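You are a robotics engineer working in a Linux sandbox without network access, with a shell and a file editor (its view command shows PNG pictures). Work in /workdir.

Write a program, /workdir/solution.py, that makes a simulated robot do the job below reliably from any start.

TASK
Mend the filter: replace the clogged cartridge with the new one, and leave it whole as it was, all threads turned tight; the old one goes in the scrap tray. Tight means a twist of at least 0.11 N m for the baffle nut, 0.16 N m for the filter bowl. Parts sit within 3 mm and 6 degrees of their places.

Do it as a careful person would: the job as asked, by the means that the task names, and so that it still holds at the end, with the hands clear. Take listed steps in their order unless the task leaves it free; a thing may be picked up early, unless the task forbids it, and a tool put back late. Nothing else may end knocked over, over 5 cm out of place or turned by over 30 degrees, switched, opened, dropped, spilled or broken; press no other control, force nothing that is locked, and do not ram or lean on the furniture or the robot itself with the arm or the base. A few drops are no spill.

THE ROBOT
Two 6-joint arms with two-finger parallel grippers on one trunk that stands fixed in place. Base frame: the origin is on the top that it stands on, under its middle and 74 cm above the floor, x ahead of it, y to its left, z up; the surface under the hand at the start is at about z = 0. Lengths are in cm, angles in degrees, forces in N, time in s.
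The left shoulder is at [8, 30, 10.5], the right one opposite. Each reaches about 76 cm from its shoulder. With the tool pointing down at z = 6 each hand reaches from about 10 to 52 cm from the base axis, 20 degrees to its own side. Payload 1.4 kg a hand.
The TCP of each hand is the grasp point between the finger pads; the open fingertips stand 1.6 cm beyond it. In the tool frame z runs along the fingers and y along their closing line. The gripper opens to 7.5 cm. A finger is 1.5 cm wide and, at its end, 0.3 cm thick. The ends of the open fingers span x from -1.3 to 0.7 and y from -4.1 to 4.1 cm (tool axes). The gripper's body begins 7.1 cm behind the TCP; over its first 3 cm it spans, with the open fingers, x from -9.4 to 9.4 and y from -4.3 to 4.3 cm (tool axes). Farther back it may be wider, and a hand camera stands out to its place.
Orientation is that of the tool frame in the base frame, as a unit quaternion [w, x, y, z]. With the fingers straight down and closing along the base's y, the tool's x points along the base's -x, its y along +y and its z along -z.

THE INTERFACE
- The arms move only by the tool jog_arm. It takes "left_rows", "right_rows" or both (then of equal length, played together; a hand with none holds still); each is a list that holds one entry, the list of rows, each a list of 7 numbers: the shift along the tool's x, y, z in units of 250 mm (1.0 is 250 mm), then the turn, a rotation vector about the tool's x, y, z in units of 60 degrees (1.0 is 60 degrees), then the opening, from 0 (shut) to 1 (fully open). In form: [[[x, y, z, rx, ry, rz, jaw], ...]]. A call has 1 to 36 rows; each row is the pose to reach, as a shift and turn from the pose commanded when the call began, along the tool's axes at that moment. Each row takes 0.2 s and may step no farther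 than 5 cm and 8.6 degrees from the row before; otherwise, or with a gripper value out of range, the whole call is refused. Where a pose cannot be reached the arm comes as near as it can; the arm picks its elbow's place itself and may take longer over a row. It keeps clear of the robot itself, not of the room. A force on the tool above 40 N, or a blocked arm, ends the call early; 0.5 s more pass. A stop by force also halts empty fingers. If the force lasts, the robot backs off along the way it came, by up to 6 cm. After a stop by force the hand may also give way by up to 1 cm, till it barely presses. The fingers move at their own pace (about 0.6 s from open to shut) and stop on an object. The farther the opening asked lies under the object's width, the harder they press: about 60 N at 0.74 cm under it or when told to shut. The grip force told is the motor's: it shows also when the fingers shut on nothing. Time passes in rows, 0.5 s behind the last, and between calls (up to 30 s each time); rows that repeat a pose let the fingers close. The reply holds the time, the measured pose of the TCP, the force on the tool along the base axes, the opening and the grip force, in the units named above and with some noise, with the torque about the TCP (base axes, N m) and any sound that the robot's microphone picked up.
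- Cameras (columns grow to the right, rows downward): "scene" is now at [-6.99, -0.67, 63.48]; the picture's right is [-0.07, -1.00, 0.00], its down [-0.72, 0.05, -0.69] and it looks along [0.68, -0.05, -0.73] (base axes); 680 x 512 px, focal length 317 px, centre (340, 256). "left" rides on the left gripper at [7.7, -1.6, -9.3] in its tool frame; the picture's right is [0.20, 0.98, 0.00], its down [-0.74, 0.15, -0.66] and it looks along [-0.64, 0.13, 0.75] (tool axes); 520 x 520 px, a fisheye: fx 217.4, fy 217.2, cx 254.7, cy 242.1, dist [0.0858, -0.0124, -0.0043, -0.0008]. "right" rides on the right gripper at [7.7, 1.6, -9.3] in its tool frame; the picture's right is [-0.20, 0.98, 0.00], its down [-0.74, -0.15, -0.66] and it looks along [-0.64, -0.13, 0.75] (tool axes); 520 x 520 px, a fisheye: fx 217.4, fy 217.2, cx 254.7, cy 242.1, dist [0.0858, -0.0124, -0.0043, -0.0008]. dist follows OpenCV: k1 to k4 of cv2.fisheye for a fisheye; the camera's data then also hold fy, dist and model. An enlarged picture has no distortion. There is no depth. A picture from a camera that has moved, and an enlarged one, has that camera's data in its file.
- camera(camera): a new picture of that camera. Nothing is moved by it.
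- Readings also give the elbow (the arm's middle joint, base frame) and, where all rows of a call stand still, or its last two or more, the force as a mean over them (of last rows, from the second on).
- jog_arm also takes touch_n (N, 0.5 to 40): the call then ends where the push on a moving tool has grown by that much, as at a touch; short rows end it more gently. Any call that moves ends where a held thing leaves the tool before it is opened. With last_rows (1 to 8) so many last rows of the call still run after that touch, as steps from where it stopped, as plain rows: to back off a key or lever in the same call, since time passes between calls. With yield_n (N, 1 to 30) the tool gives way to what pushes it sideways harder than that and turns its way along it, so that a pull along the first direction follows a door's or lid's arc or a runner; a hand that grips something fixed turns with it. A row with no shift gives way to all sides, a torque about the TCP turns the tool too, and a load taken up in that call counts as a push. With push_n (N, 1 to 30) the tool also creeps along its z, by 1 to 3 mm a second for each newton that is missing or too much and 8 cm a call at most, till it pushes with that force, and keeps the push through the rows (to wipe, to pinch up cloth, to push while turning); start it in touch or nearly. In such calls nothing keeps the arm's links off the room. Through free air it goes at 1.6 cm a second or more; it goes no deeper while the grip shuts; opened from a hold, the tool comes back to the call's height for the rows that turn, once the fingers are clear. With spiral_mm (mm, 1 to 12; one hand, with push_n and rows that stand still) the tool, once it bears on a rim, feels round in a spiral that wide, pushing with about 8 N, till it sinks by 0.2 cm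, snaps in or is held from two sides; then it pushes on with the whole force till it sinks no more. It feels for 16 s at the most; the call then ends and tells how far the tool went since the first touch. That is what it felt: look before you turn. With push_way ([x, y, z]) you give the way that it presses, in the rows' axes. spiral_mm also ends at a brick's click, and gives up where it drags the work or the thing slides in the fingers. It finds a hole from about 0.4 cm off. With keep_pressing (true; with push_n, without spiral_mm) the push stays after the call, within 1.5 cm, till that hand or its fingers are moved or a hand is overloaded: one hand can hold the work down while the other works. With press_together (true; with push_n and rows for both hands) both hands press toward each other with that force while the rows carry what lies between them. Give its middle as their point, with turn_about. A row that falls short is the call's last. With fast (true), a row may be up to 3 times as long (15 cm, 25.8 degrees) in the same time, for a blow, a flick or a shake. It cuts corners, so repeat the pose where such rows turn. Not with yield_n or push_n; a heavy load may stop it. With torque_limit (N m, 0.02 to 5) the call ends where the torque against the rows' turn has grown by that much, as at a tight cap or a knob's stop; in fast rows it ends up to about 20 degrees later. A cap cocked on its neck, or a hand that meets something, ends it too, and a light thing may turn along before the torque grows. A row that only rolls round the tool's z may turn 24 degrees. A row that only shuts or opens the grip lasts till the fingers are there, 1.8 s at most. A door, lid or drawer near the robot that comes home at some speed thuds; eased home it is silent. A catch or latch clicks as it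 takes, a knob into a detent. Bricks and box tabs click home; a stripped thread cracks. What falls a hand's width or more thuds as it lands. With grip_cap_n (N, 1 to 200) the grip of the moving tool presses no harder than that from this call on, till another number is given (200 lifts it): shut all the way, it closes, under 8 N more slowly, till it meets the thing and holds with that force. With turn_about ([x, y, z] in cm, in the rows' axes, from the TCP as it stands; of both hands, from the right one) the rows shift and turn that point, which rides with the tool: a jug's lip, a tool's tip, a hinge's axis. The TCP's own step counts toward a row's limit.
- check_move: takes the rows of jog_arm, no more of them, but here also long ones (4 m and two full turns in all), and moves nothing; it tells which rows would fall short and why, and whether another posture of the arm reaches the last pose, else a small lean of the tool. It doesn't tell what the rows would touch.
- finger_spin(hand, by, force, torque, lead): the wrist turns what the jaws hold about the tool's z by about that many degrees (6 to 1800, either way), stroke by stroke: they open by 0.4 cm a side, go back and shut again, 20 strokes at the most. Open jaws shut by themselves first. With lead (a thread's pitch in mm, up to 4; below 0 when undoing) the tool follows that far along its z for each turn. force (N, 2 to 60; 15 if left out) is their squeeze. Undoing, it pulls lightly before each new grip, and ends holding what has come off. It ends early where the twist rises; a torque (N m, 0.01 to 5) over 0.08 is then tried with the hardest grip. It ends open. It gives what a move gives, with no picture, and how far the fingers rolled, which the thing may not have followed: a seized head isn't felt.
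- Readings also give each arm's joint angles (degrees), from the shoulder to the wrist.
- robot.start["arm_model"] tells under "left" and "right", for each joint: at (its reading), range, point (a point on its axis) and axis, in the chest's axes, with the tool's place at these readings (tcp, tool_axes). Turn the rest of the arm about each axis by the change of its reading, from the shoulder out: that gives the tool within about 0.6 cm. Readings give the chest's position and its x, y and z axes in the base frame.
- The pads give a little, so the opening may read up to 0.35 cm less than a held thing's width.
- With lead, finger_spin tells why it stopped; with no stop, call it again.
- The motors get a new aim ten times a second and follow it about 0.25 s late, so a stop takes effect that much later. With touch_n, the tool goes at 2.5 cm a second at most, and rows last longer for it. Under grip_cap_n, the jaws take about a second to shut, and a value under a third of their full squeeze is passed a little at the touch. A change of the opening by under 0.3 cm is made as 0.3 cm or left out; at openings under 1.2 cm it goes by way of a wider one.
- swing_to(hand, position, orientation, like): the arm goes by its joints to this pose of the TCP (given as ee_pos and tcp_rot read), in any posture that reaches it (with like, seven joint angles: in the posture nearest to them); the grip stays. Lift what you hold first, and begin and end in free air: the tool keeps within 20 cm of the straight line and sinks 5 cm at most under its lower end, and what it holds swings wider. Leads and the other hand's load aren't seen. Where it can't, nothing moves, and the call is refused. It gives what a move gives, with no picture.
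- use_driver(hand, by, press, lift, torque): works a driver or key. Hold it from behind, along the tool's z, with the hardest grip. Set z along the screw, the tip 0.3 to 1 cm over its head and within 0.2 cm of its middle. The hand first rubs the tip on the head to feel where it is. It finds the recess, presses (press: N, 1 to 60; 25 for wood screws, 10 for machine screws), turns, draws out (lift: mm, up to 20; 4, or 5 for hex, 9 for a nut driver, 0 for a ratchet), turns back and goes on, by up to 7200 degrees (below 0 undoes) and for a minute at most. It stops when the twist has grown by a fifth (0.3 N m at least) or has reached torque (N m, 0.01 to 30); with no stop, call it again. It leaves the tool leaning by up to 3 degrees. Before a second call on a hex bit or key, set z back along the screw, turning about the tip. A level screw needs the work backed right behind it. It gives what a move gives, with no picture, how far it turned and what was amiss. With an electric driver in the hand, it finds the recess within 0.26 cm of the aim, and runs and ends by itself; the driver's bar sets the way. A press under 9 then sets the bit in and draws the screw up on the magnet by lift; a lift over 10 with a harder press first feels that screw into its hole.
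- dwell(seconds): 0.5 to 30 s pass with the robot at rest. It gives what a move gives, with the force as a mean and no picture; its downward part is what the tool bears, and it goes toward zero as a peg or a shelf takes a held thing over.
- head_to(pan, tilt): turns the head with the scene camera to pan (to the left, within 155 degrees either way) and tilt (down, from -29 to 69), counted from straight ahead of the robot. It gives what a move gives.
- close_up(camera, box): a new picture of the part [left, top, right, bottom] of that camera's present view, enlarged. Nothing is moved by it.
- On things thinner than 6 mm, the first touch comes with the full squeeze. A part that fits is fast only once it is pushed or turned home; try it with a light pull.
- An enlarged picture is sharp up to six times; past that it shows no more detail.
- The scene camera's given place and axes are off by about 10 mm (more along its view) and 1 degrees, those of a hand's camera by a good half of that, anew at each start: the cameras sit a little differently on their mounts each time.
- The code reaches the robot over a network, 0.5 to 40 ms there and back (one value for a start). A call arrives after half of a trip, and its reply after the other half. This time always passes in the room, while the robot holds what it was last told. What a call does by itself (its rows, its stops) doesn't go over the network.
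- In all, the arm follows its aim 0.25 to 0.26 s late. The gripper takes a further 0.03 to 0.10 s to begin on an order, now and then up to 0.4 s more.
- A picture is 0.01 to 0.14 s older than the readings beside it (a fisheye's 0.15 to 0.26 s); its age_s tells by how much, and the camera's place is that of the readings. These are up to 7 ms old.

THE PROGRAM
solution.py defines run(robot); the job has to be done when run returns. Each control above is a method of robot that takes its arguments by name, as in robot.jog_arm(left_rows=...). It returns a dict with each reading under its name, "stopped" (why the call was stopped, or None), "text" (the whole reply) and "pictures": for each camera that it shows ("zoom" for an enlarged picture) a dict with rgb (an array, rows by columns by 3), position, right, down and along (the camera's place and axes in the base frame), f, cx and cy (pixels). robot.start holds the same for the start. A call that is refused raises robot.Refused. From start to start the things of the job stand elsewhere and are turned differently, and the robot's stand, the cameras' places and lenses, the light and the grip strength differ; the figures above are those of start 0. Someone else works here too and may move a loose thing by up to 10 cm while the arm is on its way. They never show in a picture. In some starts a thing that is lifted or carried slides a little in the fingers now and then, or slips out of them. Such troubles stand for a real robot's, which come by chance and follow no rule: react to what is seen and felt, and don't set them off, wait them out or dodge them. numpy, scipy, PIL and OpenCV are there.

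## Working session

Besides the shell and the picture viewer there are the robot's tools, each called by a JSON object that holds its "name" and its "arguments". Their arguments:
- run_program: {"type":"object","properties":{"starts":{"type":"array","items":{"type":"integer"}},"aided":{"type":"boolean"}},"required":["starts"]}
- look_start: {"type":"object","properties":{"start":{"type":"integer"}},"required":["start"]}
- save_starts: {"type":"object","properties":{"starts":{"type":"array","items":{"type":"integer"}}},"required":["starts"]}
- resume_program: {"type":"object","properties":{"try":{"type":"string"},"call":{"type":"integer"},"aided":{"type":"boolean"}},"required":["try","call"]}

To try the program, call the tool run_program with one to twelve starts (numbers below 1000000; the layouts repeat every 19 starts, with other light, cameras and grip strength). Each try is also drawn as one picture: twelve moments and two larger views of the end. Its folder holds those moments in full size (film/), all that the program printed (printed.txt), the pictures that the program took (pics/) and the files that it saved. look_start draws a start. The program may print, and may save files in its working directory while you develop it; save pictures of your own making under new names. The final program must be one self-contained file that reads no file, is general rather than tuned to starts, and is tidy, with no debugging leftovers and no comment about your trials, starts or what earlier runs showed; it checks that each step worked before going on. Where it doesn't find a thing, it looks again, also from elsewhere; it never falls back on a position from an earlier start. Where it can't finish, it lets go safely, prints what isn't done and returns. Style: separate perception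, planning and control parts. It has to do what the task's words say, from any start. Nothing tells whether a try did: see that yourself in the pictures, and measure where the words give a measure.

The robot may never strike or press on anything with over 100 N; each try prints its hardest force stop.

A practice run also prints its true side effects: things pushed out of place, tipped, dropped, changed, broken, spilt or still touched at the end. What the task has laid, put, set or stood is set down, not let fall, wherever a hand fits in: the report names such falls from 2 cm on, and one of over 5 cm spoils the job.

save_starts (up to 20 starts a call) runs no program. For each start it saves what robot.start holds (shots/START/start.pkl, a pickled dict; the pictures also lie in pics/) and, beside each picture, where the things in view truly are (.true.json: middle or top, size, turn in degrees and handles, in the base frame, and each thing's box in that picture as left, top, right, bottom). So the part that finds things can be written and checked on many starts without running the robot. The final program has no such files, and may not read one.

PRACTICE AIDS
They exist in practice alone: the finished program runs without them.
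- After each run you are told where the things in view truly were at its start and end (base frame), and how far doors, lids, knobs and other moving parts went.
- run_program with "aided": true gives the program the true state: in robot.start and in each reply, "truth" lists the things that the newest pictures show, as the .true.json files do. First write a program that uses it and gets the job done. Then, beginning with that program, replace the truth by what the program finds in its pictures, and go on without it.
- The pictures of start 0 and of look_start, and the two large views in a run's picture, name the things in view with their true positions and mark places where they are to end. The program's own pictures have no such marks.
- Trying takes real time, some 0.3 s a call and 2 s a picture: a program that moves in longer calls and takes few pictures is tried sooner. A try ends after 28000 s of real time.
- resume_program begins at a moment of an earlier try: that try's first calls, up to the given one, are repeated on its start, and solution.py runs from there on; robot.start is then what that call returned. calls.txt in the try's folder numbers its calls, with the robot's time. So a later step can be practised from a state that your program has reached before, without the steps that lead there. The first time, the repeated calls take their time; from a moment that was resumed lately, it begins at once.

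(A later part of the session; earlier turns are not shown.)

```bash
cd /workdir; n=$(grep -n "STEP take_off bowl guard" runs/055_start88/log.txt | head -1 | cut -d: -f1); sed -n "$n,$((n+105))p" runs/055_start88/log.txt | grep -v "  fix" | cut -c1-215
```

```text
STEP take_off bowl guard t27 cpu 5 head (array([0. , 0. , 5.2]), -90.0, 0)
   l t32 10 [-0.68 22.78 23.05 y-0 l28 s-0] lag [0.01 -0.08 0.05|-0.1 -0.2 -0.3] F -2 -1 -2.1 Tz 0.02 w 7.5 0  
   r t39 32 [2.01 -5.49 19.74 y110 l72 s0] lag [-0.04 0.14 0.30|0.3 0.2 -0.2] F -5 -2 -2.6 Tz 0.01 w 3.03 0  
   r t40 1 [2.02 -5.50 19.75 y110 l72 s0] lag [-0.03 0.13 0.31|0.3 0.2 -0.2] F -2 -1 -0.9 Tz -0.02 w 3.03 0  
  CONFIRM bowl guard [-0.13  0.16  5.  ] score 0.55 ERR [-0.13  0.16  0.  ] y-90.0 t0
   r t42 3 [0.84 -2.93 15.31 y110 l72 s-0] lag [-0.23 0.02 -0.21|-0.1 -0.2 0.3] F -1 -1 0.5 Tz 0.01 w 3.03 0  
  CONFIRM bowl guard [-0.05  0.23  5.  ] score 0.54 ERR [-0.05  0.23  0.  ] y-90.0 t0
   r t44 7 [0.26 -0.39 13.84 y110 l72 s-0] lag [0.16 -0.13 0.26|0.3 -0.3 0.2] F -2 -2 -0.3 Tz 0.01 w 3.03 0  
  CONFIRM bowl guard [-0.07  0.08  5.  ] score 0.51 ERR [-0.07  0.08  0.  ] y-90.0 t0
   r t46 1 [0.08 -0.17 13.34 y110 l72 s0] lag [-0.01 0.10 -0.25|-0.2 0.5 -0.2] F 1 0 -0.3 Tz 0.01 w 3.03 0  
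   r t47 1 [0.06 -0.28 13.64 y110 l72 s0] lag [-0.03 -0.02 0.04|-0.2 0.1 -0.1] F -0 0 -1.5 Tz 0.02 w 3.03 0  
   r t48 1 [0.10 -0.28 13.80 y110 l72 s-0] lag [0.02 -0.03 0.19|-0.2 -0.3 -0.1] F -0 0 -0.3 Tz 0.05 w 0.66 51  
   l t53 16 [-2.34 6.34 17.77 y-70 l58 s-0] lag [-0.02 -0.04 0.03|-0.1 0.1 0.1] F 0 1 0.4 Tz 0.0 w 7.5 0  
  CONFIRM bowl guard [-0.02 -0.14  5.  ] score 0.51 ERR [-0.02 -0.14  0.  ] y-90.0 t0
   l t54 3 [-1.52 4.02 13.27 y-70 l58 s-0] lag [-0.07 0.04 0.12|-0.1 0.1 -0.2] F 0 1 0.9 Tz -0.03 w 7.5 0  
  CONFIRM bowl guard [-0.03  0.02  5.  ] score 0.59 ERR [-0.03  0.02  0.  ] y-90.0 t0
   l t58 12 [0.06 -0.05 9.40 y-70 l58 s-0] lag [0.05 -0.05 -0.10|-0.0 0.0 -0.0] F -1 1 0.6 Tz -0.03 w 7.5 0  
  CONFIRM bowl guard [-0.14  0.21  5.  ] score 0.47 ERR [-0.14  0.21  0.  ] y-90.0 t0
   l t59 1 [0.01 0.10 9.45 y-70 l58 s0] lag [0.01 0.11 -0.05|0.2 -0.2 0.2] F 1 1 -0.2 Tz 0.04 w 7.5 0  
   l t60 1 [0.02 0.01 9.49 y-70 l58 s0] lag [0.01 0.01 -0.01|0.1 -0.1 0.1] F -1 0 -0.6 Tz -0.03 w 7.5 0  
   l t62 1 [-0.00 -0.04 9.52 y-70 l58 s-0] lag [-0.01 -0.04 0.01|-0.3 0.0 0.1] F -0 0 0.3 Tz 0.04 w 4.95 60  
   l t63 1 [0.02 -0.04 9.61 y-70 l58 s-0] lag [-0.33 0.41 -0.67|1.4 1.8 0.7] F 1 -0 -4.8 Tz 0.08 w 4.95 60  
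   r t63 1 [0.20 -0.36 13.68 y110 l71 s0] lag [0.02 0.34 1.12|2.1 -0.9 1.2] F 1 1 4.3 Tz -0.02 w 0.66 51  
   l t64 1 [-0.01 -0.11 9.66 y-70 l58 s0] lag [-0.52 0.53 -1.09|2.0 2.4 1.2] F 1 -0 -8.2 Tz -0.04 w 4.95 60  
   r t64 1 [0.21 -0.33 13.57 y109 l71 s0] lag [0.02 0.54 1.63|3.2 -1.3 1.6] F -1 -1 6.9 Tz -0.04 w 0.66 51  
   l t65 1 [0.04 -0.09 9.69 y-70 l58 s0] lag [-0.64 0.74 -1.51|2.8 3.4 1.8] F -2 -0 -12.3 Tz -0.01 w 4.95 60  
   r t65 1 [0.25 -0.33 13.52 y109 l71 s0] lag [0.05 0.73 2.19|4.2 -1.5 2.1] F -3 -2 7.9 Tz -0.11 w 0.66 51  
   l t66 1 [0.05 -0.03 9.74 y-70 l58 s0] lag [-0.78 0.98 -1.87|3.3 4.1 2.2] F 4 -0 -11.8 Tz -0.04 w 4.95 60  
   r t66 1 [0.22 -0.29 13.46 y109 l72 s0] lag [0.01 0.97 2.67|5.5 -1.8 2.7] F -3 -2 10.8 Tz -0.1 w 0.66 51  
   l t68 1 [0.07 -0.06 9.79 y-70 l58 s0] lag [-0.91 1.14 -2.29|4.1 4.9 2.5] F -1 -1 -17.7 Tz 0.04 w 4.95 60  
   r t68 1 [0.10 -0.27 13.42 y109 l72 s0] lag [-0.10 1.20 3.17|6.9 -2.3 3.2] F 2 0 13.2 Tz 0.01 w 0.66 52  
   l t69 1 [0.05 -0.09 9.80 y-70 l58 s0] lag [-1.07 1.28 -2.70|4.7 5.8 2.9] F 4 -0 -17.9 Tz -0.12 w 4.95 60  
   r t69 1 [0.14 -0.33 13.30 y109 l72 s0] lag [-0.04 1.37 3.58|7.9 -2.5 3.7] F -3 -3 16.0 Tz -0.13 w 0.66 52  
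   l t70 1 [0.13 -0.03 9.89 y-70 l58 s0] lag [-1.13 1.52 -3.05|5.4 6.7 3.5] F 1 -2 -24.6 Tz -0.01 w 4.95 60  
   r t70 1 [0.08 -0.32 13.23 y110 l72 s0] lag [-0.11 1.59 4.11|9.2 -2.6 4.5] F -2 -2 18.0 Tz -0.12 w 0.66 51  
   l t71 1 [0.14 -0.28 10.76 y-70 l60 s0] lag [-1.26 1.44 -2.65|4.6 7.1 3.9] F -1 4 -7.3 Tz 0.06 w 4.95 60 heard: pop !heard: pop 
   r t71 1 [0.12 -0.37 13.15 y110 l72 s0] lag [-0.08 1.77 4.55|10.2 -3.0 5.0] F -2 -3 19.2 Tz 0.02 w 0.66 52 heard: pop !heard: pop 
PULL 18 True
   l t74 10 [-0.02 -0.12 9.66 y-70 l59 s-0] lag [-0.02 -0.06 0.13|-0.3 0.0 -0.2] F -0 0 0.5 Tz 0.03 w 4.95 60  
   r t74 10 [0.08 -0.32 13.84 y110 l72 s0] lag [-0.03 -0.06 0.01|-0.4 0.2 0.1] F -2 -1 -2.4 Tz 0.05 w 0.66 51  
   l t75 1 [-0.01 -0.11 9.67 y-70 l59 s-0] lag [-0.01 -0.05 0.14|-0.3 0.0 -0.2] F -0 -0 0.2 Tz -0.01 w 7.5 0  
   l t77 5 [-1.92 5.52 17.17 y-70 l58 s-0] lag [0.11 0.01 -0.15|0.2 -0.2 0.1] F -0 -1 -1.2 Tz 0.02 w 7.5 0  
   r t78 1 [0.15 -0.30 13.98 y110 l72 s-0] lag [0.05 -0.04 0.15|0.1 -0.2 -0.1] F -1 -0 -0.7 Tz 0.0 w 2.97 0  
   r t80 5 [2.34 -6.45 20.26 y110 l72 s-0] lag [-0.03 0.12 0.10|-0.2 0.1 -0.1] F -1 -0 -1.2 Tz 0.02 w 2.97 0  
PLAN bowl guard left lean 20 yaw -33 merit 0.95
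   r t87 32 [-0.93 -51.25 22.95 y0 l28 s-0] lag [0.17 -0.11 -0.05|-0.1 -0.2 0.4] F -2 0 -2.1 Tz -0.03 w 2.97 0  
   l t91 13 [-0.24 0.04 16.47 y-33 l20 s-0] lag [-0.07 -0.07 0.07|-0.4 0.1 -0.1] F -1 2 -1.4 Tz -0.03 w 7.5 0  
  CONFIRM bowl guard [-0.08 -0.1   5.  ] score 0.52 ERR [-0.08 -0.1  -0.1 ] y-90.0 t0
   l t93 3 [-0.19 0.09 16.41 y-33 l20 s-0] lag [-0.02 -0.02 0.01|-0.0 0.1 -0.0] F 1 -1 0.8 Tz -0.02 w 7.5 0  
  CONFIRM bowl guard [-0.05 -0.04  5.  ] score 0.52 ERR [-0.05 -0.04 -0.1 ] y-90.0 t0
   l t97 14 [-0.17 0.10 9.72 y-33 l20 s-0] lag [-0.00 -0.01 0.05|-0.0 0.1 -0.1] F 0 -0 1.5 Tz -0.02 w 7.5 0  
  CONFIRM bowl guard [ 0.03 -0.13  5.  ] score 0.48 ERR [ 0.03 -0.13 -0.1 ] y-90.0 t0
   l t98 1 [-0.29 0.20 9.50 y-33 l20 s0] lag [-0.11 0.08 -0.17|0.1 0.0 0.1] F 2 -2 0.9 Tz -0.01 w 7.5 0  
   l t99 1 [-0.11 0.08 9.69 y-33 l20 s0] lag [0.06 -0.03 0.03|-0.0 -0.2 0.1] F -2 1 -1.0 Tz -0.02 w 7.5 0  
   l t100 1 [-0.06 0.10 9.71 y-33 l20 s-0] lag [0.11 -0.01 0.04|-0.1 0.1 0.2] F -1 0 -0.6 Tz 0.03 w 7.5 0  
   l t101 1 [-0.22 0.13 9.61 y-33 l20 s0] lag [-0.05 0.01 -0.06|0.3 0.1 0.0] F 1 -0 -0.1 Tz -0.02 w 7.5 0  
   l t103 1 [-0.23 0.10 9.61 y-33 l20 s-0] lag [-0.06 -0.02 -0.06|0.1 0.3 0.1] F -0 0 0.2 Tz -0.02 w 5.13 28  
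   l t105 5 [-0.22 0.19 10.52 y-33 l20 s0] lag [-0.01 0.09 -0.07|0.4 -0.1 -0.0] F -0 0 -5.0 Tz 0.01 w 5.13 28  IN ERR [-0.   -0.13 -0.19] y-90.0 t1
  RISE 0.40 [0.  0.  5.5]
   l t108 7 [-0.26 0.10 9.95 y-33 l20 s-0] lag [-0.06 0.00 0.35|-0.2 -0.1 0.0] F -0 0 6.8 Tz 0.0 w 5.13 28  IN ERR [-0.05 -0.04 -0.26] y-90.0 t1
SETBACK the bowl guard does not come off t108
  TRUE bowl guard [0.  0.  8.5] -90.0 2
  TRUE filter bowl [ 0.  -0.1  9. ] -90.0 1
  TRUE baffle nut [ 0.  -0.1  9.1] -90.0 1
  TRUE cartridge [-5.  -7.3  2.5] -6.0 0
  TRUE clogged cartridge [ 0.  -0.1  6.6] -90.0 1
  TRUE filter head [ 0.  -0.1  5.2] -90.0 1
  TRUE scrap tray [  4.5 -17.5   2.2] -90.0 0
   l t109 1 [-0.26 0.12 10.02 y-33 l20 s0] lag [-0.05 0.03 0.41|-0.1 -0.3 0.0] F -0 0 0.3 Tz 0.01 w 7.32 0  
   l t111 6 [-0.27 0.10 16.08 y-33 l20 s-0] lag [-0.02 -0.03 -0.33|-0.1 -0.0 -0.1] F -2 1 -1.3 Tz -0.01 w 7.32 0  
STEP take_off bowl guard t111 cpu 7 head (array([0. , 0. , 5.2]), -90.0, 0)
   l t116 18 [-0.57 22.87 23.06 y0 l28 s0] lag [0.12 0.01 0.06|0.2 0.2 0.1] F -1 -1 -1.9 Tz 0.04 w 7.32 0  
   r t123 32 [2.16 -5.74 19.37 y110 l72 s-0] lag [0.11 -0.11 -0.07|0.0 -0.0 -0.2] F -6 -2 -1.9 Tz -0.05 w 2.97 0  
   r t124 1 [2.15 -5.74 19.39 y110 l72 s-0] lag [0.10 -0.11 -0.05|0.0 -0.0 -0.2] F -2 -1 -0.8 Tz -0.07 w 2.97 0  
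  CONFIRM bowl guard [-0.14  0.19  5.  ] score 0.53 ERR [-0.14  0.19 -0.1 ] y-90.0 t0
   r t126 2 [0.99 -2.85 15.64 y110 l72 s-0] lag [-0.07 0.10 0.13|0.2 -0.0 -0.1] F 0 -0 1.1 Tz 0.04 w 2.97 0  
  CONFIRM bowl guard [-0.12  0.29  5.  ] score 0.46 ERR [-0.12  0.29 -0.1 ] y-90.0 t0
   r t128 7 [-0.01 -0.23 13.54 y110 l72 s0] lag [-0.12 0.04 -0.05|-0.0 0.0 0.2] F 1 -1 1.1 Tz 0.01 w 2.97 0  
  CONFIRM bowl guard [-0.13  0.37  5.  ] score 0.44 ERR [-0.13  0.37 -0.1 ] y-90.0 t0
   r t130 1 [0.13 -0.34 13.43 y110 l72 s0] lag [-0.07 -0.01 -0.16|-0.0 0.2 0.2] F -0 -0 0.9 Tz -0.07 w 1.26 24  
   l t135 16 [-2.50 6.29 17.76 y-70 l58 s-0] lag [-0.18 -0.09 0.02|-0.1 0.3 0.0] F -1 1 -0.2 Tz 0.02 w 7.32 0  
  CONFIRM bowl guard [ 0.   -0.16  5.  ] score 0.48 ERR [ 0.   -0.16 -0.1 ] y-90.0 t0
   l t136 3 [-1.55 3.85 13.14 y-70 l58 s0] lag [-0.10 -0.13 -0.01|-0.4 -0.2 -0.3] F 0 1 1.3 Tz 0.0 w 7.32 0  
  CONFIRM bowl guard [ 0.04 -0.14  5.  ] score 0.55 ERR [ 0.04 -0.14 -0.1 ] y-90.0 t0
   l t140 12 [0.22 0.13 9.46 y-70 l58 s-0] lag [0.22 0.13 -0.04|0.0 0.1 0.3] F 1 1 1.4 Tz -0.03 w 7.32 0  
  CONFIRM bowl guard [-0.07 -0.    5.  ] score 0.46 ERR [-0.07 -0.   -0.1 ] y-90.0 t0
   l t141 1 [-0.03 0.03 9.43 y-70 l58 s-0] lag [-0.04 0.03 -0.07|-0.0 0.2 0.2] F 2 1 0.3 Tz -0.02 w 7.32 0  
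   l t143 1 [-0.02 0.03 9.42 y-70 l58 s0] lag [-0.03 0.04 -0.08|0.2 0.1 0.1] F 1 0 0.5 Tz 0.03 w 4.95 60  
   l t144 1 [0.07 -0.09 9.80 y-70 l58 s0] lag [-0.27 0.28 -0.37|0.9 1.2 0.8] F 0 1 -0.4 Tz 0.05 w 4.95 60  
```

```bash
cd /workdir; n=$(grep -n "l t144 " runs/055_start88/log.txt | head -1 | cut -d: -f1); sed -n "$n,$((n+52))p" runs/055_start88/log.txt | grep -v "  fix" | cut -c1-185; echo ...; grep -E "^PULL|TRUE (bowl guard|filter head)|SETBACK" runs/055_start88/log.txt; echo; grep -h RISE runs/0[2-5]*/log.txt | awk '{print $2}' | sort -n | uniq -c | tr '\n' ';'; echo; grep -B1 -E "RISE 0\.(1[5-9]|[2-9])" runs/0[2-5]*/log.txt | grep RISE | cut -c1-120
```

```text
   l t144 1 [0.07 -0.09 9.80 y-70 l58 s0] lag [-0.27 0.28 -0.37|0.9 1.2 0.8] F 0 1 -0.4 Tz 0.05 w 4.95 60  
   r t144 1 [0.11 -0.32 13.25 y110 l72 s0] lag [-0.07 0.43 1.06|2.5 -0.8 1.5] F -3 -3 5.8 Tz -0.08 w 1.26 24  
   l t145 1 [0.08 -0.15 10.30 y-70 l59 s0] lag [-0.44 0.43 -0.65|1.4 2.2 1.0] F 0 2 -2.1 Tz 0.03 w 4.95 60  
   r t145 1 [0.12 -0.27 13.15 y110 l73 s0] lag [-0.09 0.66 1.63|3.9 -1.2 2.2] F 1 -2 10.2 Tz -0.07 w 1.26 23  
   l t146 1 [0.12 -0.12 10.79 y-70 l59 s0] lag [-0.55 0.65 -1.06|1.9 3.0 1.4] F -3 2 -3.5 Tz 0.01 w 4.95 60  
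   r t146 1 [0.11 -0.29 13.07 y110 l73 s0] lag [-0.11 0.83 2.14|5.0 -1.6 2.7] F 1 -3 12.2 Tz -0.1 w 1.26 23  
   l t147 1 [0.14 -0.17 10.97 y-70 l59 s0] lag [-0.68 0.80 -1.40|2.5 3.9 1.9] F -4 3 -4.2 Tz 0.0 w 4.95 60  
   r t147 1 [0.13 -0.30 13.02 y110 l72 s0] lag [-0.09 1.02 2.65|6.0 -1.8 3.4] F -1 -4 12.7 Tz 0.01 w 1.26 23  
   l t148 1 [0.13 -0.20 11.14 y-70 l59 s0] lag [-0.83 0.95 -1.63|3.1 4.4 2.3] F -2 6 -4.7 Tz 0.0 w 4.95 60  
   r t148 1 [0.13 -0.31 12.93 y110 l73 s0] lag [-0.11 1.21 3.09|7.4 -1.9 3.9] F -2 -5 15.7 Tz -0.07 w 1.26 24  
   l t150 1 [0.15 -0.20 11.29 y-70 l59 s0] lag [-0.96 1.13 -1.89|3.6 5.5 3.1] F -3 6 -3.8 Tz 0.01 w 4.95 60  
   r t150 1 [0.09 -0.35 12.85 y111 l73 s0] lag [-0.16 1.37 3.58|8.3 -2.4 4.6] F -2 -5 16.3 Tz -0.09 w 1.26 23  
   l t151 1 [0.16 -0.20 11.44 y-70 l59 s0] lag [-1.07 1.32 -2.14|4.0 6.2 3.3] F -5 5 -4.6 Tz 0.07 w 4.95 61  
   r t151 1 [0.11 -0.37 12.74 y110 l73 s0] lag [-0.13 1.58 4.02|9.4 -2.4 5.0] F -2 -6 20.2 Tz -0.15 w 1.26 24  
   l t152 1 [0.18 -0.26 11.58 y-70 l60 s0] lag [-1.16 1.44 -2.41|4.4 6.8 3.9] F -1 8 -3.1 Tz -0.01 w 4.95 60  
   r t152 1 [0.03 -0.40 12.56 y111 l73 s0] lag [-0.22 1.77 4.43|10.6 -2.2 5.7] F -0 -6 21.2 Tz -0.02 w 1.26 24  
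   l t153 1 [0.16 -0.29 11.73 y-70 l60 s1] lag [-1.32 1.59 -2.68|5.0 7.4 4.3] F -1 8 -4.4 Tz -0.04 w 4.95 60  
   r t153 1 [0.01 -0.43 12.17 y111 l73 s0] lag [-0.29 1.95 4.66|11.4 -2.3 6.2] F 0 -6 22.6 Tz 0.02 w 1.26 24  
   l t154 1 [0.20 -0.29 11.77 y-71 l60 s1] lag [-1.42 1.76 -3.07|5.6 8.3 4.7] F -3 6 -9.9 Tz -0.01 w 4.95 59  
   r t154 1 [0.06 -0.43 11.84 y110 l73 s1] lag [-0.25 2.18 5.18|12.5 -2.0 6.3] F -1 -6 25.9 Tz -0.05 w 1.26 24  
   l t155 1 [0.25 -0.29 11.82 y-71 l60 s1] lag [-1.47 1.92 -3.43|6.3 9.3 5.3] F -3 6 -10.0 Tz 0.05 w 4.95 60  
   r t155 1 [0.07 -0.41 11.77 y110 l73 s1] lag [-0.27 2.44 5.81|13.5 -2.2 6.9] F -3 -8 29.4 Tz -0.17 w 1.26 24  
   l t157 1 [0.27 -0.30 11.85 y-71 l60 s1] lag [-1.54 2.07 -3.83|6.8 10.2 5.6] F -0 6 -11.0 Tz -0.07 w 4.95 59  
   r t157 1 [0.06 -0.43 11.70 y110 l73 s1] lag [-0.26 2.67 6.20|14.6 -2.4 7.5] F -4 -9 32.2 Tz -0.15 w 1.26 24  
   l t158 1 [0.31 -0.33 11.86 y-71 l60 s1] lag [-1.61 2.20 -4.25|7.5 10.9 6.2] F -2 7 -15.2 Tz -0.12 w 4.95 60  
   r t158 1 [0.06 -0.42 11.62 y110 l73 s1] lag [-0.29 2.92 6.56|15.8 -2.6 8.0] F -2 -10 34.7 Tz -0.15 w 1.26 24  
   l t159 1 [0.35 -0.29 11.87 y-71 l60 s1] lag [-1.68 2.38 -4.68|7.9 11.8 6.7] F -3 5 -14.2 Tz 0.0 w 4.95 60  
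   r t159 1 [0.07 -0.42 11.59 y110 l73 s1] lag [-0.22 3.21 6.98|17.1 -3.1 8.3] F -1 -9 36.1 Tz -0.13 w 1.26 23  
   l t160 1 [0.08 0.10 11.29 y-70 l58 s0] lag [-1.99 2.94 -5.68|9.8 14.2 8.1] F -1 0 -1.8 Tz 0.05 w 4.95 60 stopped in row 2 (right hand): the force on the tool passed its limit at 42 N
   r t160 1 [0.06 -0.01 13.19 y112 l76 s-0] lag [-0.14 3.93 9.04|21.9 -4.7 10.6] F -1 -4 6.6 Tz 0.03 w 1.26 24 stopped in row 2 (right hand): the force on the tool passed its limit at 4
PULL 32 False
   l t163 10 [0.04 -0.10 9.67 y-70 l58 s0] lag [0.04 -0.11 0.24|-0.5 -0.2 -0.2] F -1 3 2.7 Tz -0.02 w 4.95 59  
   r t163 10 [0.10 -0.15 13.22 y110 l72 s0] lag [-0.01 0.18 -0.21|-0.1 0.4 -0.1] F 1 -1 4.8 Tz 0.07 w 1.26 24  
   l t164 1 [0.32 -0.29 9.85 y-70 l59 s0] lag [0.32 -0.30 0.43|-0.9 -1.3 -0.3] F 1 1 0.8 Tz 0.03 w 7.5 0  
   l t166 5 [-1.75 5.23 17.53 y-70 l59 s1] lag [0.01 -0.11 0.08|-0.2 -0.4 -0.2] F 0 -1 -1.1 Tz 0.01 w 7.5 0  
   r t167 1 [0.19 -0.28 12.86 y110 l71 s0] lag [0.07 0.05 -0.57|-0.9 0.3 -0.6] F 0 0 4.0 Tz -0.03 w 2.97 1  
   r t168 5 [2.39 -6.74 18.19 y108 l69 s1] lag [-0.05 -0.23 -0.90|-2.7 1.0 -1.4] F -1 0 -1.4 Tz -0.01 w 2.97 0  
   l t173 16 [-0.57 22.96 23.08 y-1 l28 s0] lag [0.12 0.09 0.08|0.0 -0.3 -0.6] F -1 -1 -2.1 Tz 0.0 w 7.5 0  
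SETBACK the bowl guard does not come out of its catch t173
  TRUE bowl guard [ 0.  -1.   8.3] -81.0 8
  TRUE filter bowl [ 0.  -1.1  9.3] -90.0 8
  TRUE baffle nut [ 0.  -1.1  9.3] -90.0 8
  TRUE cartridge [-5.  -7.3  2.5] -6.0 0
  TRUE clogged cartridge [ 0.  -0.7  6.9] -90.0 8
  TRUE filter head [ 0.  -0.5  5.5] -90.0 8
  TRUE scrap tray [  4.5 -17.5   2.2] -90.0 0
STEP take_off bowl guard t173 cpu 9 head (array([ 0. , -0.5,  5.5]), -90.0, 8)
   r t175 4 [2.12 -5.68 19.41 y110 l72 s0] lag [0.07 -0.06 -0.04|-0.4 -0.0 -0.1] F 2 1 0.8 Tz 0.01 w 2.97 0  
  CONFIRM bowl guard [-0.13 -0.2   5.  ] score 0.43 ERR [-0.13  0.8  -0.4 ] y-81.0 t8
   r t176 2 [0.82 -2.86 15.84 y110 l72 s0] lag [-0.25 0.09 0.32|0.3 0.1 0.3] F 1 0 1.1 Tz -0.03 w 2.97 0  
  CONFIRM bowl guard [ 0.03 -0.2   5.  ] score 0.41 ERR [ 0.03  0.8  -0.4 ] y-81.0 t8
...
PULL 18 True
SETBACK the bowl guard does not come off t108
  TRUE bowl guard [0.  0.  8.5] -90.0 2
  TRUE filter head [ 0.  -0.1  5.2] -90.0 1
PULL 32 False
SETBACK the bowl guard does not come out of its catch t173
  TRUE bowl guard [ 0.  -1.   8.3] -81.0 8
  TRUE filter head [ 0.  -0.5  5.5] -90.0 8
PULL 38 False
SETBACK the bowl guard does not come out of its catch t231
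  TRUE bowl guard [0. 0. 8.] -80.0 0
  TRUE filter head [0.  0.  5.2] -90.0 0
PULL 32 False
SETBACK the bowl guard does not come out of its catch t283
  TRUE bowl guard [ 0.1 -1.   8.3] -78.0 8
  TRUE filter head [ 0.1 -0.5  5.5] -90.0 8

      1 -0.27;      1 -0.12;      6 -0.10;     18 -0.07;     43 -0.05;     89 -0.02;    122 0.00;     36 0.03;      3 0.05;      1 0.10;      1 0.20;      1 0.30;      1 0.33;      3 0.35;      1 0.40;      1 0.43;      2 0.50;
runs/031_start0/log.txt:  RISE 0.50 [0.  0.  5.6]
runs/031_start1/log.txt:  RISE 0.50 [0.  0.  5.6]
runs/031_start13/log.txt:  RISE 0.35 [0.  0.1 5.6]
runs/031_start14/log.txt:  RISE 0.35 [0.  0.  5.6]
runs/031_start2/log.txt:  RISE 0.43 [0.  0.1 5.7]
runs/031_start3/log.txt:  RISE 0.35 [0.  0.  5.6]
runs/031_start4/log.txt:  RISE 0.20 [0.  0.  5.4]
runs/031_start7/log.txt:  RISE 0.30 [0.  0.  5.5]
runs/031_start9/log.txt:  RISE 0.33 [0.  0.1 5.5]
runs/055_start88/log.txt:  RISE 0.40 [0.  0.  5.5]
```

```bash
cd /workdir; n=$(grep -n "SETBACK the filter bowl slipped" runs/055_start86/log.txt | head -1 | cut -d: -f1); sed -n "$((n-24)),$((n+12))p" runs/055_start86/log.txt | cut -c1-215; grep -A8 -E "^SETBACK lost" runs/055_start91/log.txt | grep -E "SETBACK|filter bowl"; grep -B6 "SETBACK the filter bowl slipped" runs/055_start91/log.txt | cut -c1-170
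```

```text
  fix l [-0.00 -0.01 -0.04|0.0 0.1 -0.0] sd 0.24
  HOLD filter bowl -0.09 score 0.51 expected ERR [0.03 0.03 0.12] y88.0 t0
   l t993 1 [-0.08 0.16 15.11 y-47 l20 s0] lag [0.06 0.01 0.09|-0.0 0.0 0.2] F -2 2 -1.9 Tz 0.01 w 4.22 22  IN ERR [0.06 0.11 0.11] y88.0 t0
   l t994 1 [-0.11 0.20 14.88 y-47 l20 s0] lag [0.03 0.05 -0.15|0.2 0.1 -0.1] F 1 -2 0.7 Tz -0.03 w 4.22 22  IN ERR [0.03 0.15 0.08] y87.0 t0
   l t995 1 [-0.13 0.13 15.00 y-47 l20 s0] lag [0.01 -0.03 -0.02|0.0 0.0 -0.3] F -1 2 -2.1 Tz 0.02 w 4.22 22  IN ERR [0.01 0.08 0.1 ] y87.0 t0
   l t996 11 [-0.17 0.19 14.86 y-47 l20 s0] lag [-0.02 0.03 5.02|0.1 0.1 -0.3] F -1 -0 -1.4 Tz -0.02 w 4.22 22 stopped in row 2 (left hand): TOUCH IN ERR [-0.03  0.04  0.16] y87.0 t0
   l t998 3 [-0.08 0.10 14.92 y-47 l20 s0] lag [0.09 -0.10 0.21|-0.0 -0.1 0.0] F 0 0 -0.4 Tz 0.01 w 4.22 22  IN ERR [-0.04  0.05  0.12] y87.0 t0
   l t999 3 [-0.10 0.17 14.78 y-47 l20 s0] lag [0.07 -0.03 0.21|0.0 -0.0 -0.0] F 1 -1 0.5 Tz 0.03 w 4.22 22  IN ERR [0.05 0.12 0.18] y87.0 t0
   l t1001 3 [-0.11 0.15 14.49 y-47 l20 s0] lag [0.05 -0.04 0.06|0.0 -0.0 -0.0] F 1 -1 -0.1 Tz 0.01 w 4.22 22  IN ERR [0.03 0.1  0.19] y87.0 t0
   l t1004 10 [-0.13 0.16 9.89 y-47 l20 s0] lag [0.01 0.01 0.09|-0.0 -0.1 0.0] F 0 -0 0.2 Tz 0.02 w 4.22 22  IN ERR [0.01 0.01 0.09] y88.0 t0
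   l t1005 1 [-0.16 0.19 9.69 y-47 l20 s0] lag [-0.02 0.04 -0.11|0.0 0.0 0.0] F 0 -1 0.2 Tz -0.03 w 4.22 22  IN ERR [-0.02  0.04  0.09] y88.0 t0
   l t1006 1 [-0.11 0.05 9.84 y-47 l20 s0] lag [0.03 -0.10 0.04|-0.2 -0.2 0.0] F -2 3 -1.6 Tz 0.0 w 4.22 22  IN ERR [-0.07  0.01  0.14] y88.0 t1
   l t1007 1 [-0.10 0.06 9.84 y-47 l20 s0] lag [0.04 -0.09 0.04|-0.2 -0.2 0.0] F 0 -0 0.1 Tz 0.0 w 4.22 22  IN ERR [-0.06  0.02  0.14] y88.0 t1
   l t1008 1 [-0.25 0.23 9.68 y-47 l20 s0] lag [-0.11 0.07 -0.13|0.3 0.3 -0.0] F 1 -1 -0.4 Tz 0.03 w 4.22 22  IN ERR [-0.11 -0.03  0.08] y88.0 t0
   l t1009 1 [-0.13 0.10 9.81 y-47 l20 s0] lag [0.01 -0.06 -0.00|0.2 0.2 -0.1] F -1 2 -1.0 Tz -0.04 w 6.5 0  
   l t1010 1 [-0.11 0.12 9.77 y-47 l20 s0] lag [0.03 -0.04 -0.04|0.2 0.2 0.1] F -0 0 0.2 Tz 0.01 w 5.6 0  
   l t1011 1 [-0.22 0.26 9.06 y-47 l20 s-0] lag [-0.08 0.11 -0.10|-0.0 0.1 -0.2] F 1 -2 0.8 Tz 0.03 w 5.6 0  
   l t1013 1 [-0.15 0.21 9.19 y-47 l20 s0] lag [-0.01 0.06 0.03|0.1 -0.1 -0.3] F -0 0 0.1 Tz -0.01 w 4.22 22  
   l t1015 4 [-0.71 0.33 9.17 y-24 l19 s0] lag [-0.53 0.23 -0.01|0.7 1.1 -2.0] F -0 1 2.5 Tz -0.32 w 4.29 22  IN ERR [-0.46  0.22 -0.02] y90.0 t0
   l t1017 3 [-0.65 0.30 9.36 y-22 l19 s0] lag [0.06 -0.02 -0.31|-0.0 -0.0 1.5] F -1 2 -3.3 Tz -0.03 w 4.29 22  IN ERR [-0.41  0.2   0.07] y91.0 t0
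   l t1018 1 [-0.27 0.05 9.70 y-22 l20 s-0] lag [0.44 -0.26 0.04|-0.8 -0.8 1.9] F 0 -0 -0.2 Tz 0.01 w 5.6 0  
   l t1021 13 [0.13 0.21 9.24 y-107 l20 s0] lag [0.07 0.01 0.08|-0.3 -0.5 0.2] F -3 2 -0.8 Tz 0.07 w 5.6 0  
   l t1023 1 [0.00 0.25 9.23 y-107 l20 s0] lag [-0.06 0.05 0.07|-0.2 -0.1 0.2] F 0 -0 0.3 Tz 0.01 w 4.32 22  
   l t1026 13 [1.22 -0.83 9.67 y-21 l24 s-1] lag [1.43 -0.87 0.55|-1.9 -3.4 0.6] F 3 -1 2.5 Tz 0.01 w 1.54 2  IN ERR [ 3.02 -1.4  -0.04] y71.0 t12
SETBACK the filter bowl slipped out of the fingers t1026
  TRUE bowl guard [ 6.5 12.3  3.7] -70.0 0
  TRUE filter bowl [-1.6  0.5 10.1] 71.0 12
  TRUE baffle nut [-1.5  0.4  9.5] 76.0 12
  TRUE cartridge [-1.   0.3  7.1] 109.0 12
  TRUE clogged cartridge [  4.4 -17.6   2.9] -130.0 0
  TRUE filter head [-0.8  0.2  5.7] -91.0 12
  TRUE scrap tray [  4.5 -17.5   2.2] -90.0 0
   l t1028 1 [0.20 0.02 9.18 y-22 l21 s0] lag [0.39 -0.05 0.02|-0.2 -0.9 0.3] F 1 -1 0.8 Tz 0.0 w 6.5 0  
   l t1030 7 [0.16 0.05 16.87 y-22 l20 s0] lag [-0.03 0.03 -0.14|0.3 0.6 -0.0] F -1 2 -1.4 Tz 0.02 w 6.5 0  
STEP cycle filter bowl t1030 cpu 31 head (array([-0.8,  0.2,  5.7]), -91.0, 12)
PLAN filter bowl left lean 28 yaw -47 merit 0.92
   l t1032 7 [-0.28 0.25 16.98 y-47 l28 s-0] lag [-0.09 0.04 -0.03|0.1 0.3 0.1] F 2 -3 1.5 Tz 0.02 w 6.5 0  
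SETBACK lost filter bowl t2052
  TRUE filter bowl [-0.6  6.5  4. ] -116.0 75
SETBACK lost filter bowl t2124
  TRUE filter bowl [-1.9  8.6  2.9] -56.0 90
  CONFIRM filter bowl [ 5.48 11.89  0.8 ] score 0.54 ERR [ 0.08 -0.11  0.  ] y-152.0 t0
   l t2045 16 [5.12 12.04 5.22 y-22 l20 s-0] lag [-0.18 0.07 0.16|0.1 0.5 0.1] F 1 -0 0.8 Tz 0.04 w 6.45 0  
   l t2046 1 [5.31 12.02 5.03 y-22 l20 s-0] lag [0.01 0.05 -0.03|-0.2 -0.1 0.3] F -0 -0 0.8 Tz 0.02 w 6.45 0  
   l t2048 1 [5.43 11.97 5.01 y-22 l20 s-0] lag [0.14 0.00 -0.05|-0.1 -0.1 -0.1] F -0 0 0.0 Tz 0.0 w 4.25 23  
   l t2050 2 [5.32 12.02 5.91 y-22 l20 s-0] lag [-0.12 0.04 -0.11|0.0 0.1 0.1] F 1 -0 -1.9 Tz -0.01 w 4.25 22  IN ERR [ 0.19 -0.01  0.09] y-152.0 t0
   l t2052 16 [2.16 4.92 17.87 y-34 l21 s-0] lag [2.23 4.96 -1.06|-0.1 -0.4 8.2] F 1 -1 0.3 Tz -0.01 w 3.29 0 stopped in row 10 (left hand): the held thing left the tool 
SETBACK the filter bowl slipped out of the fingers t2052
--
  CONFIRM filter bowl [ 0.57 10.12  0.8 ] score 0.27 ERR [2.57 1.82 2.5 ] y-57.0 t90
   l t2115 1 [0.39 9.93 12.92 y30 l20 s-0] lag [-0.01 -0.09 0.03|-0.0 0.1 0.2] F -2 1 -1.0 Tz 0.0 w 6.48 0  
   l t2119 16 [0.52 10.12 5.10 y30 l20 s0] lag [0.12 0.10 0.04|0.0 0.1 0.1] F -0 -0 1.4 Tz -0.01 w 6.48 0  
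   l t2120 1 [0.43 10.04 5.07 y30 l20 s-0] lag [0.04 0.03 0.01|-0.1 0.0 -0.1] F -0 0 0.9 Tz -0.01 w 6.48 0  
   l t2122 1 [0.50 10.02 4.99 y29 l20 s0] lag [0.10 -0.00 -0.06|0.2 0.0 -0.1] F 0 -0 0.1 Tz -0.02 w 4.22 21  
   l t2124 2 [0.39 9.98 5.93 y30 l20 s0] lag [-0.11 -0.05 -0.06|-0.1 0.1 0.1] F 0 0 -1.1 Tz 0.01 w 3.53 18 stopped in row 4 (left hand): the held thing left the tool IN E
SETBACK the filter bowl slipped out of the fingers t2124
```

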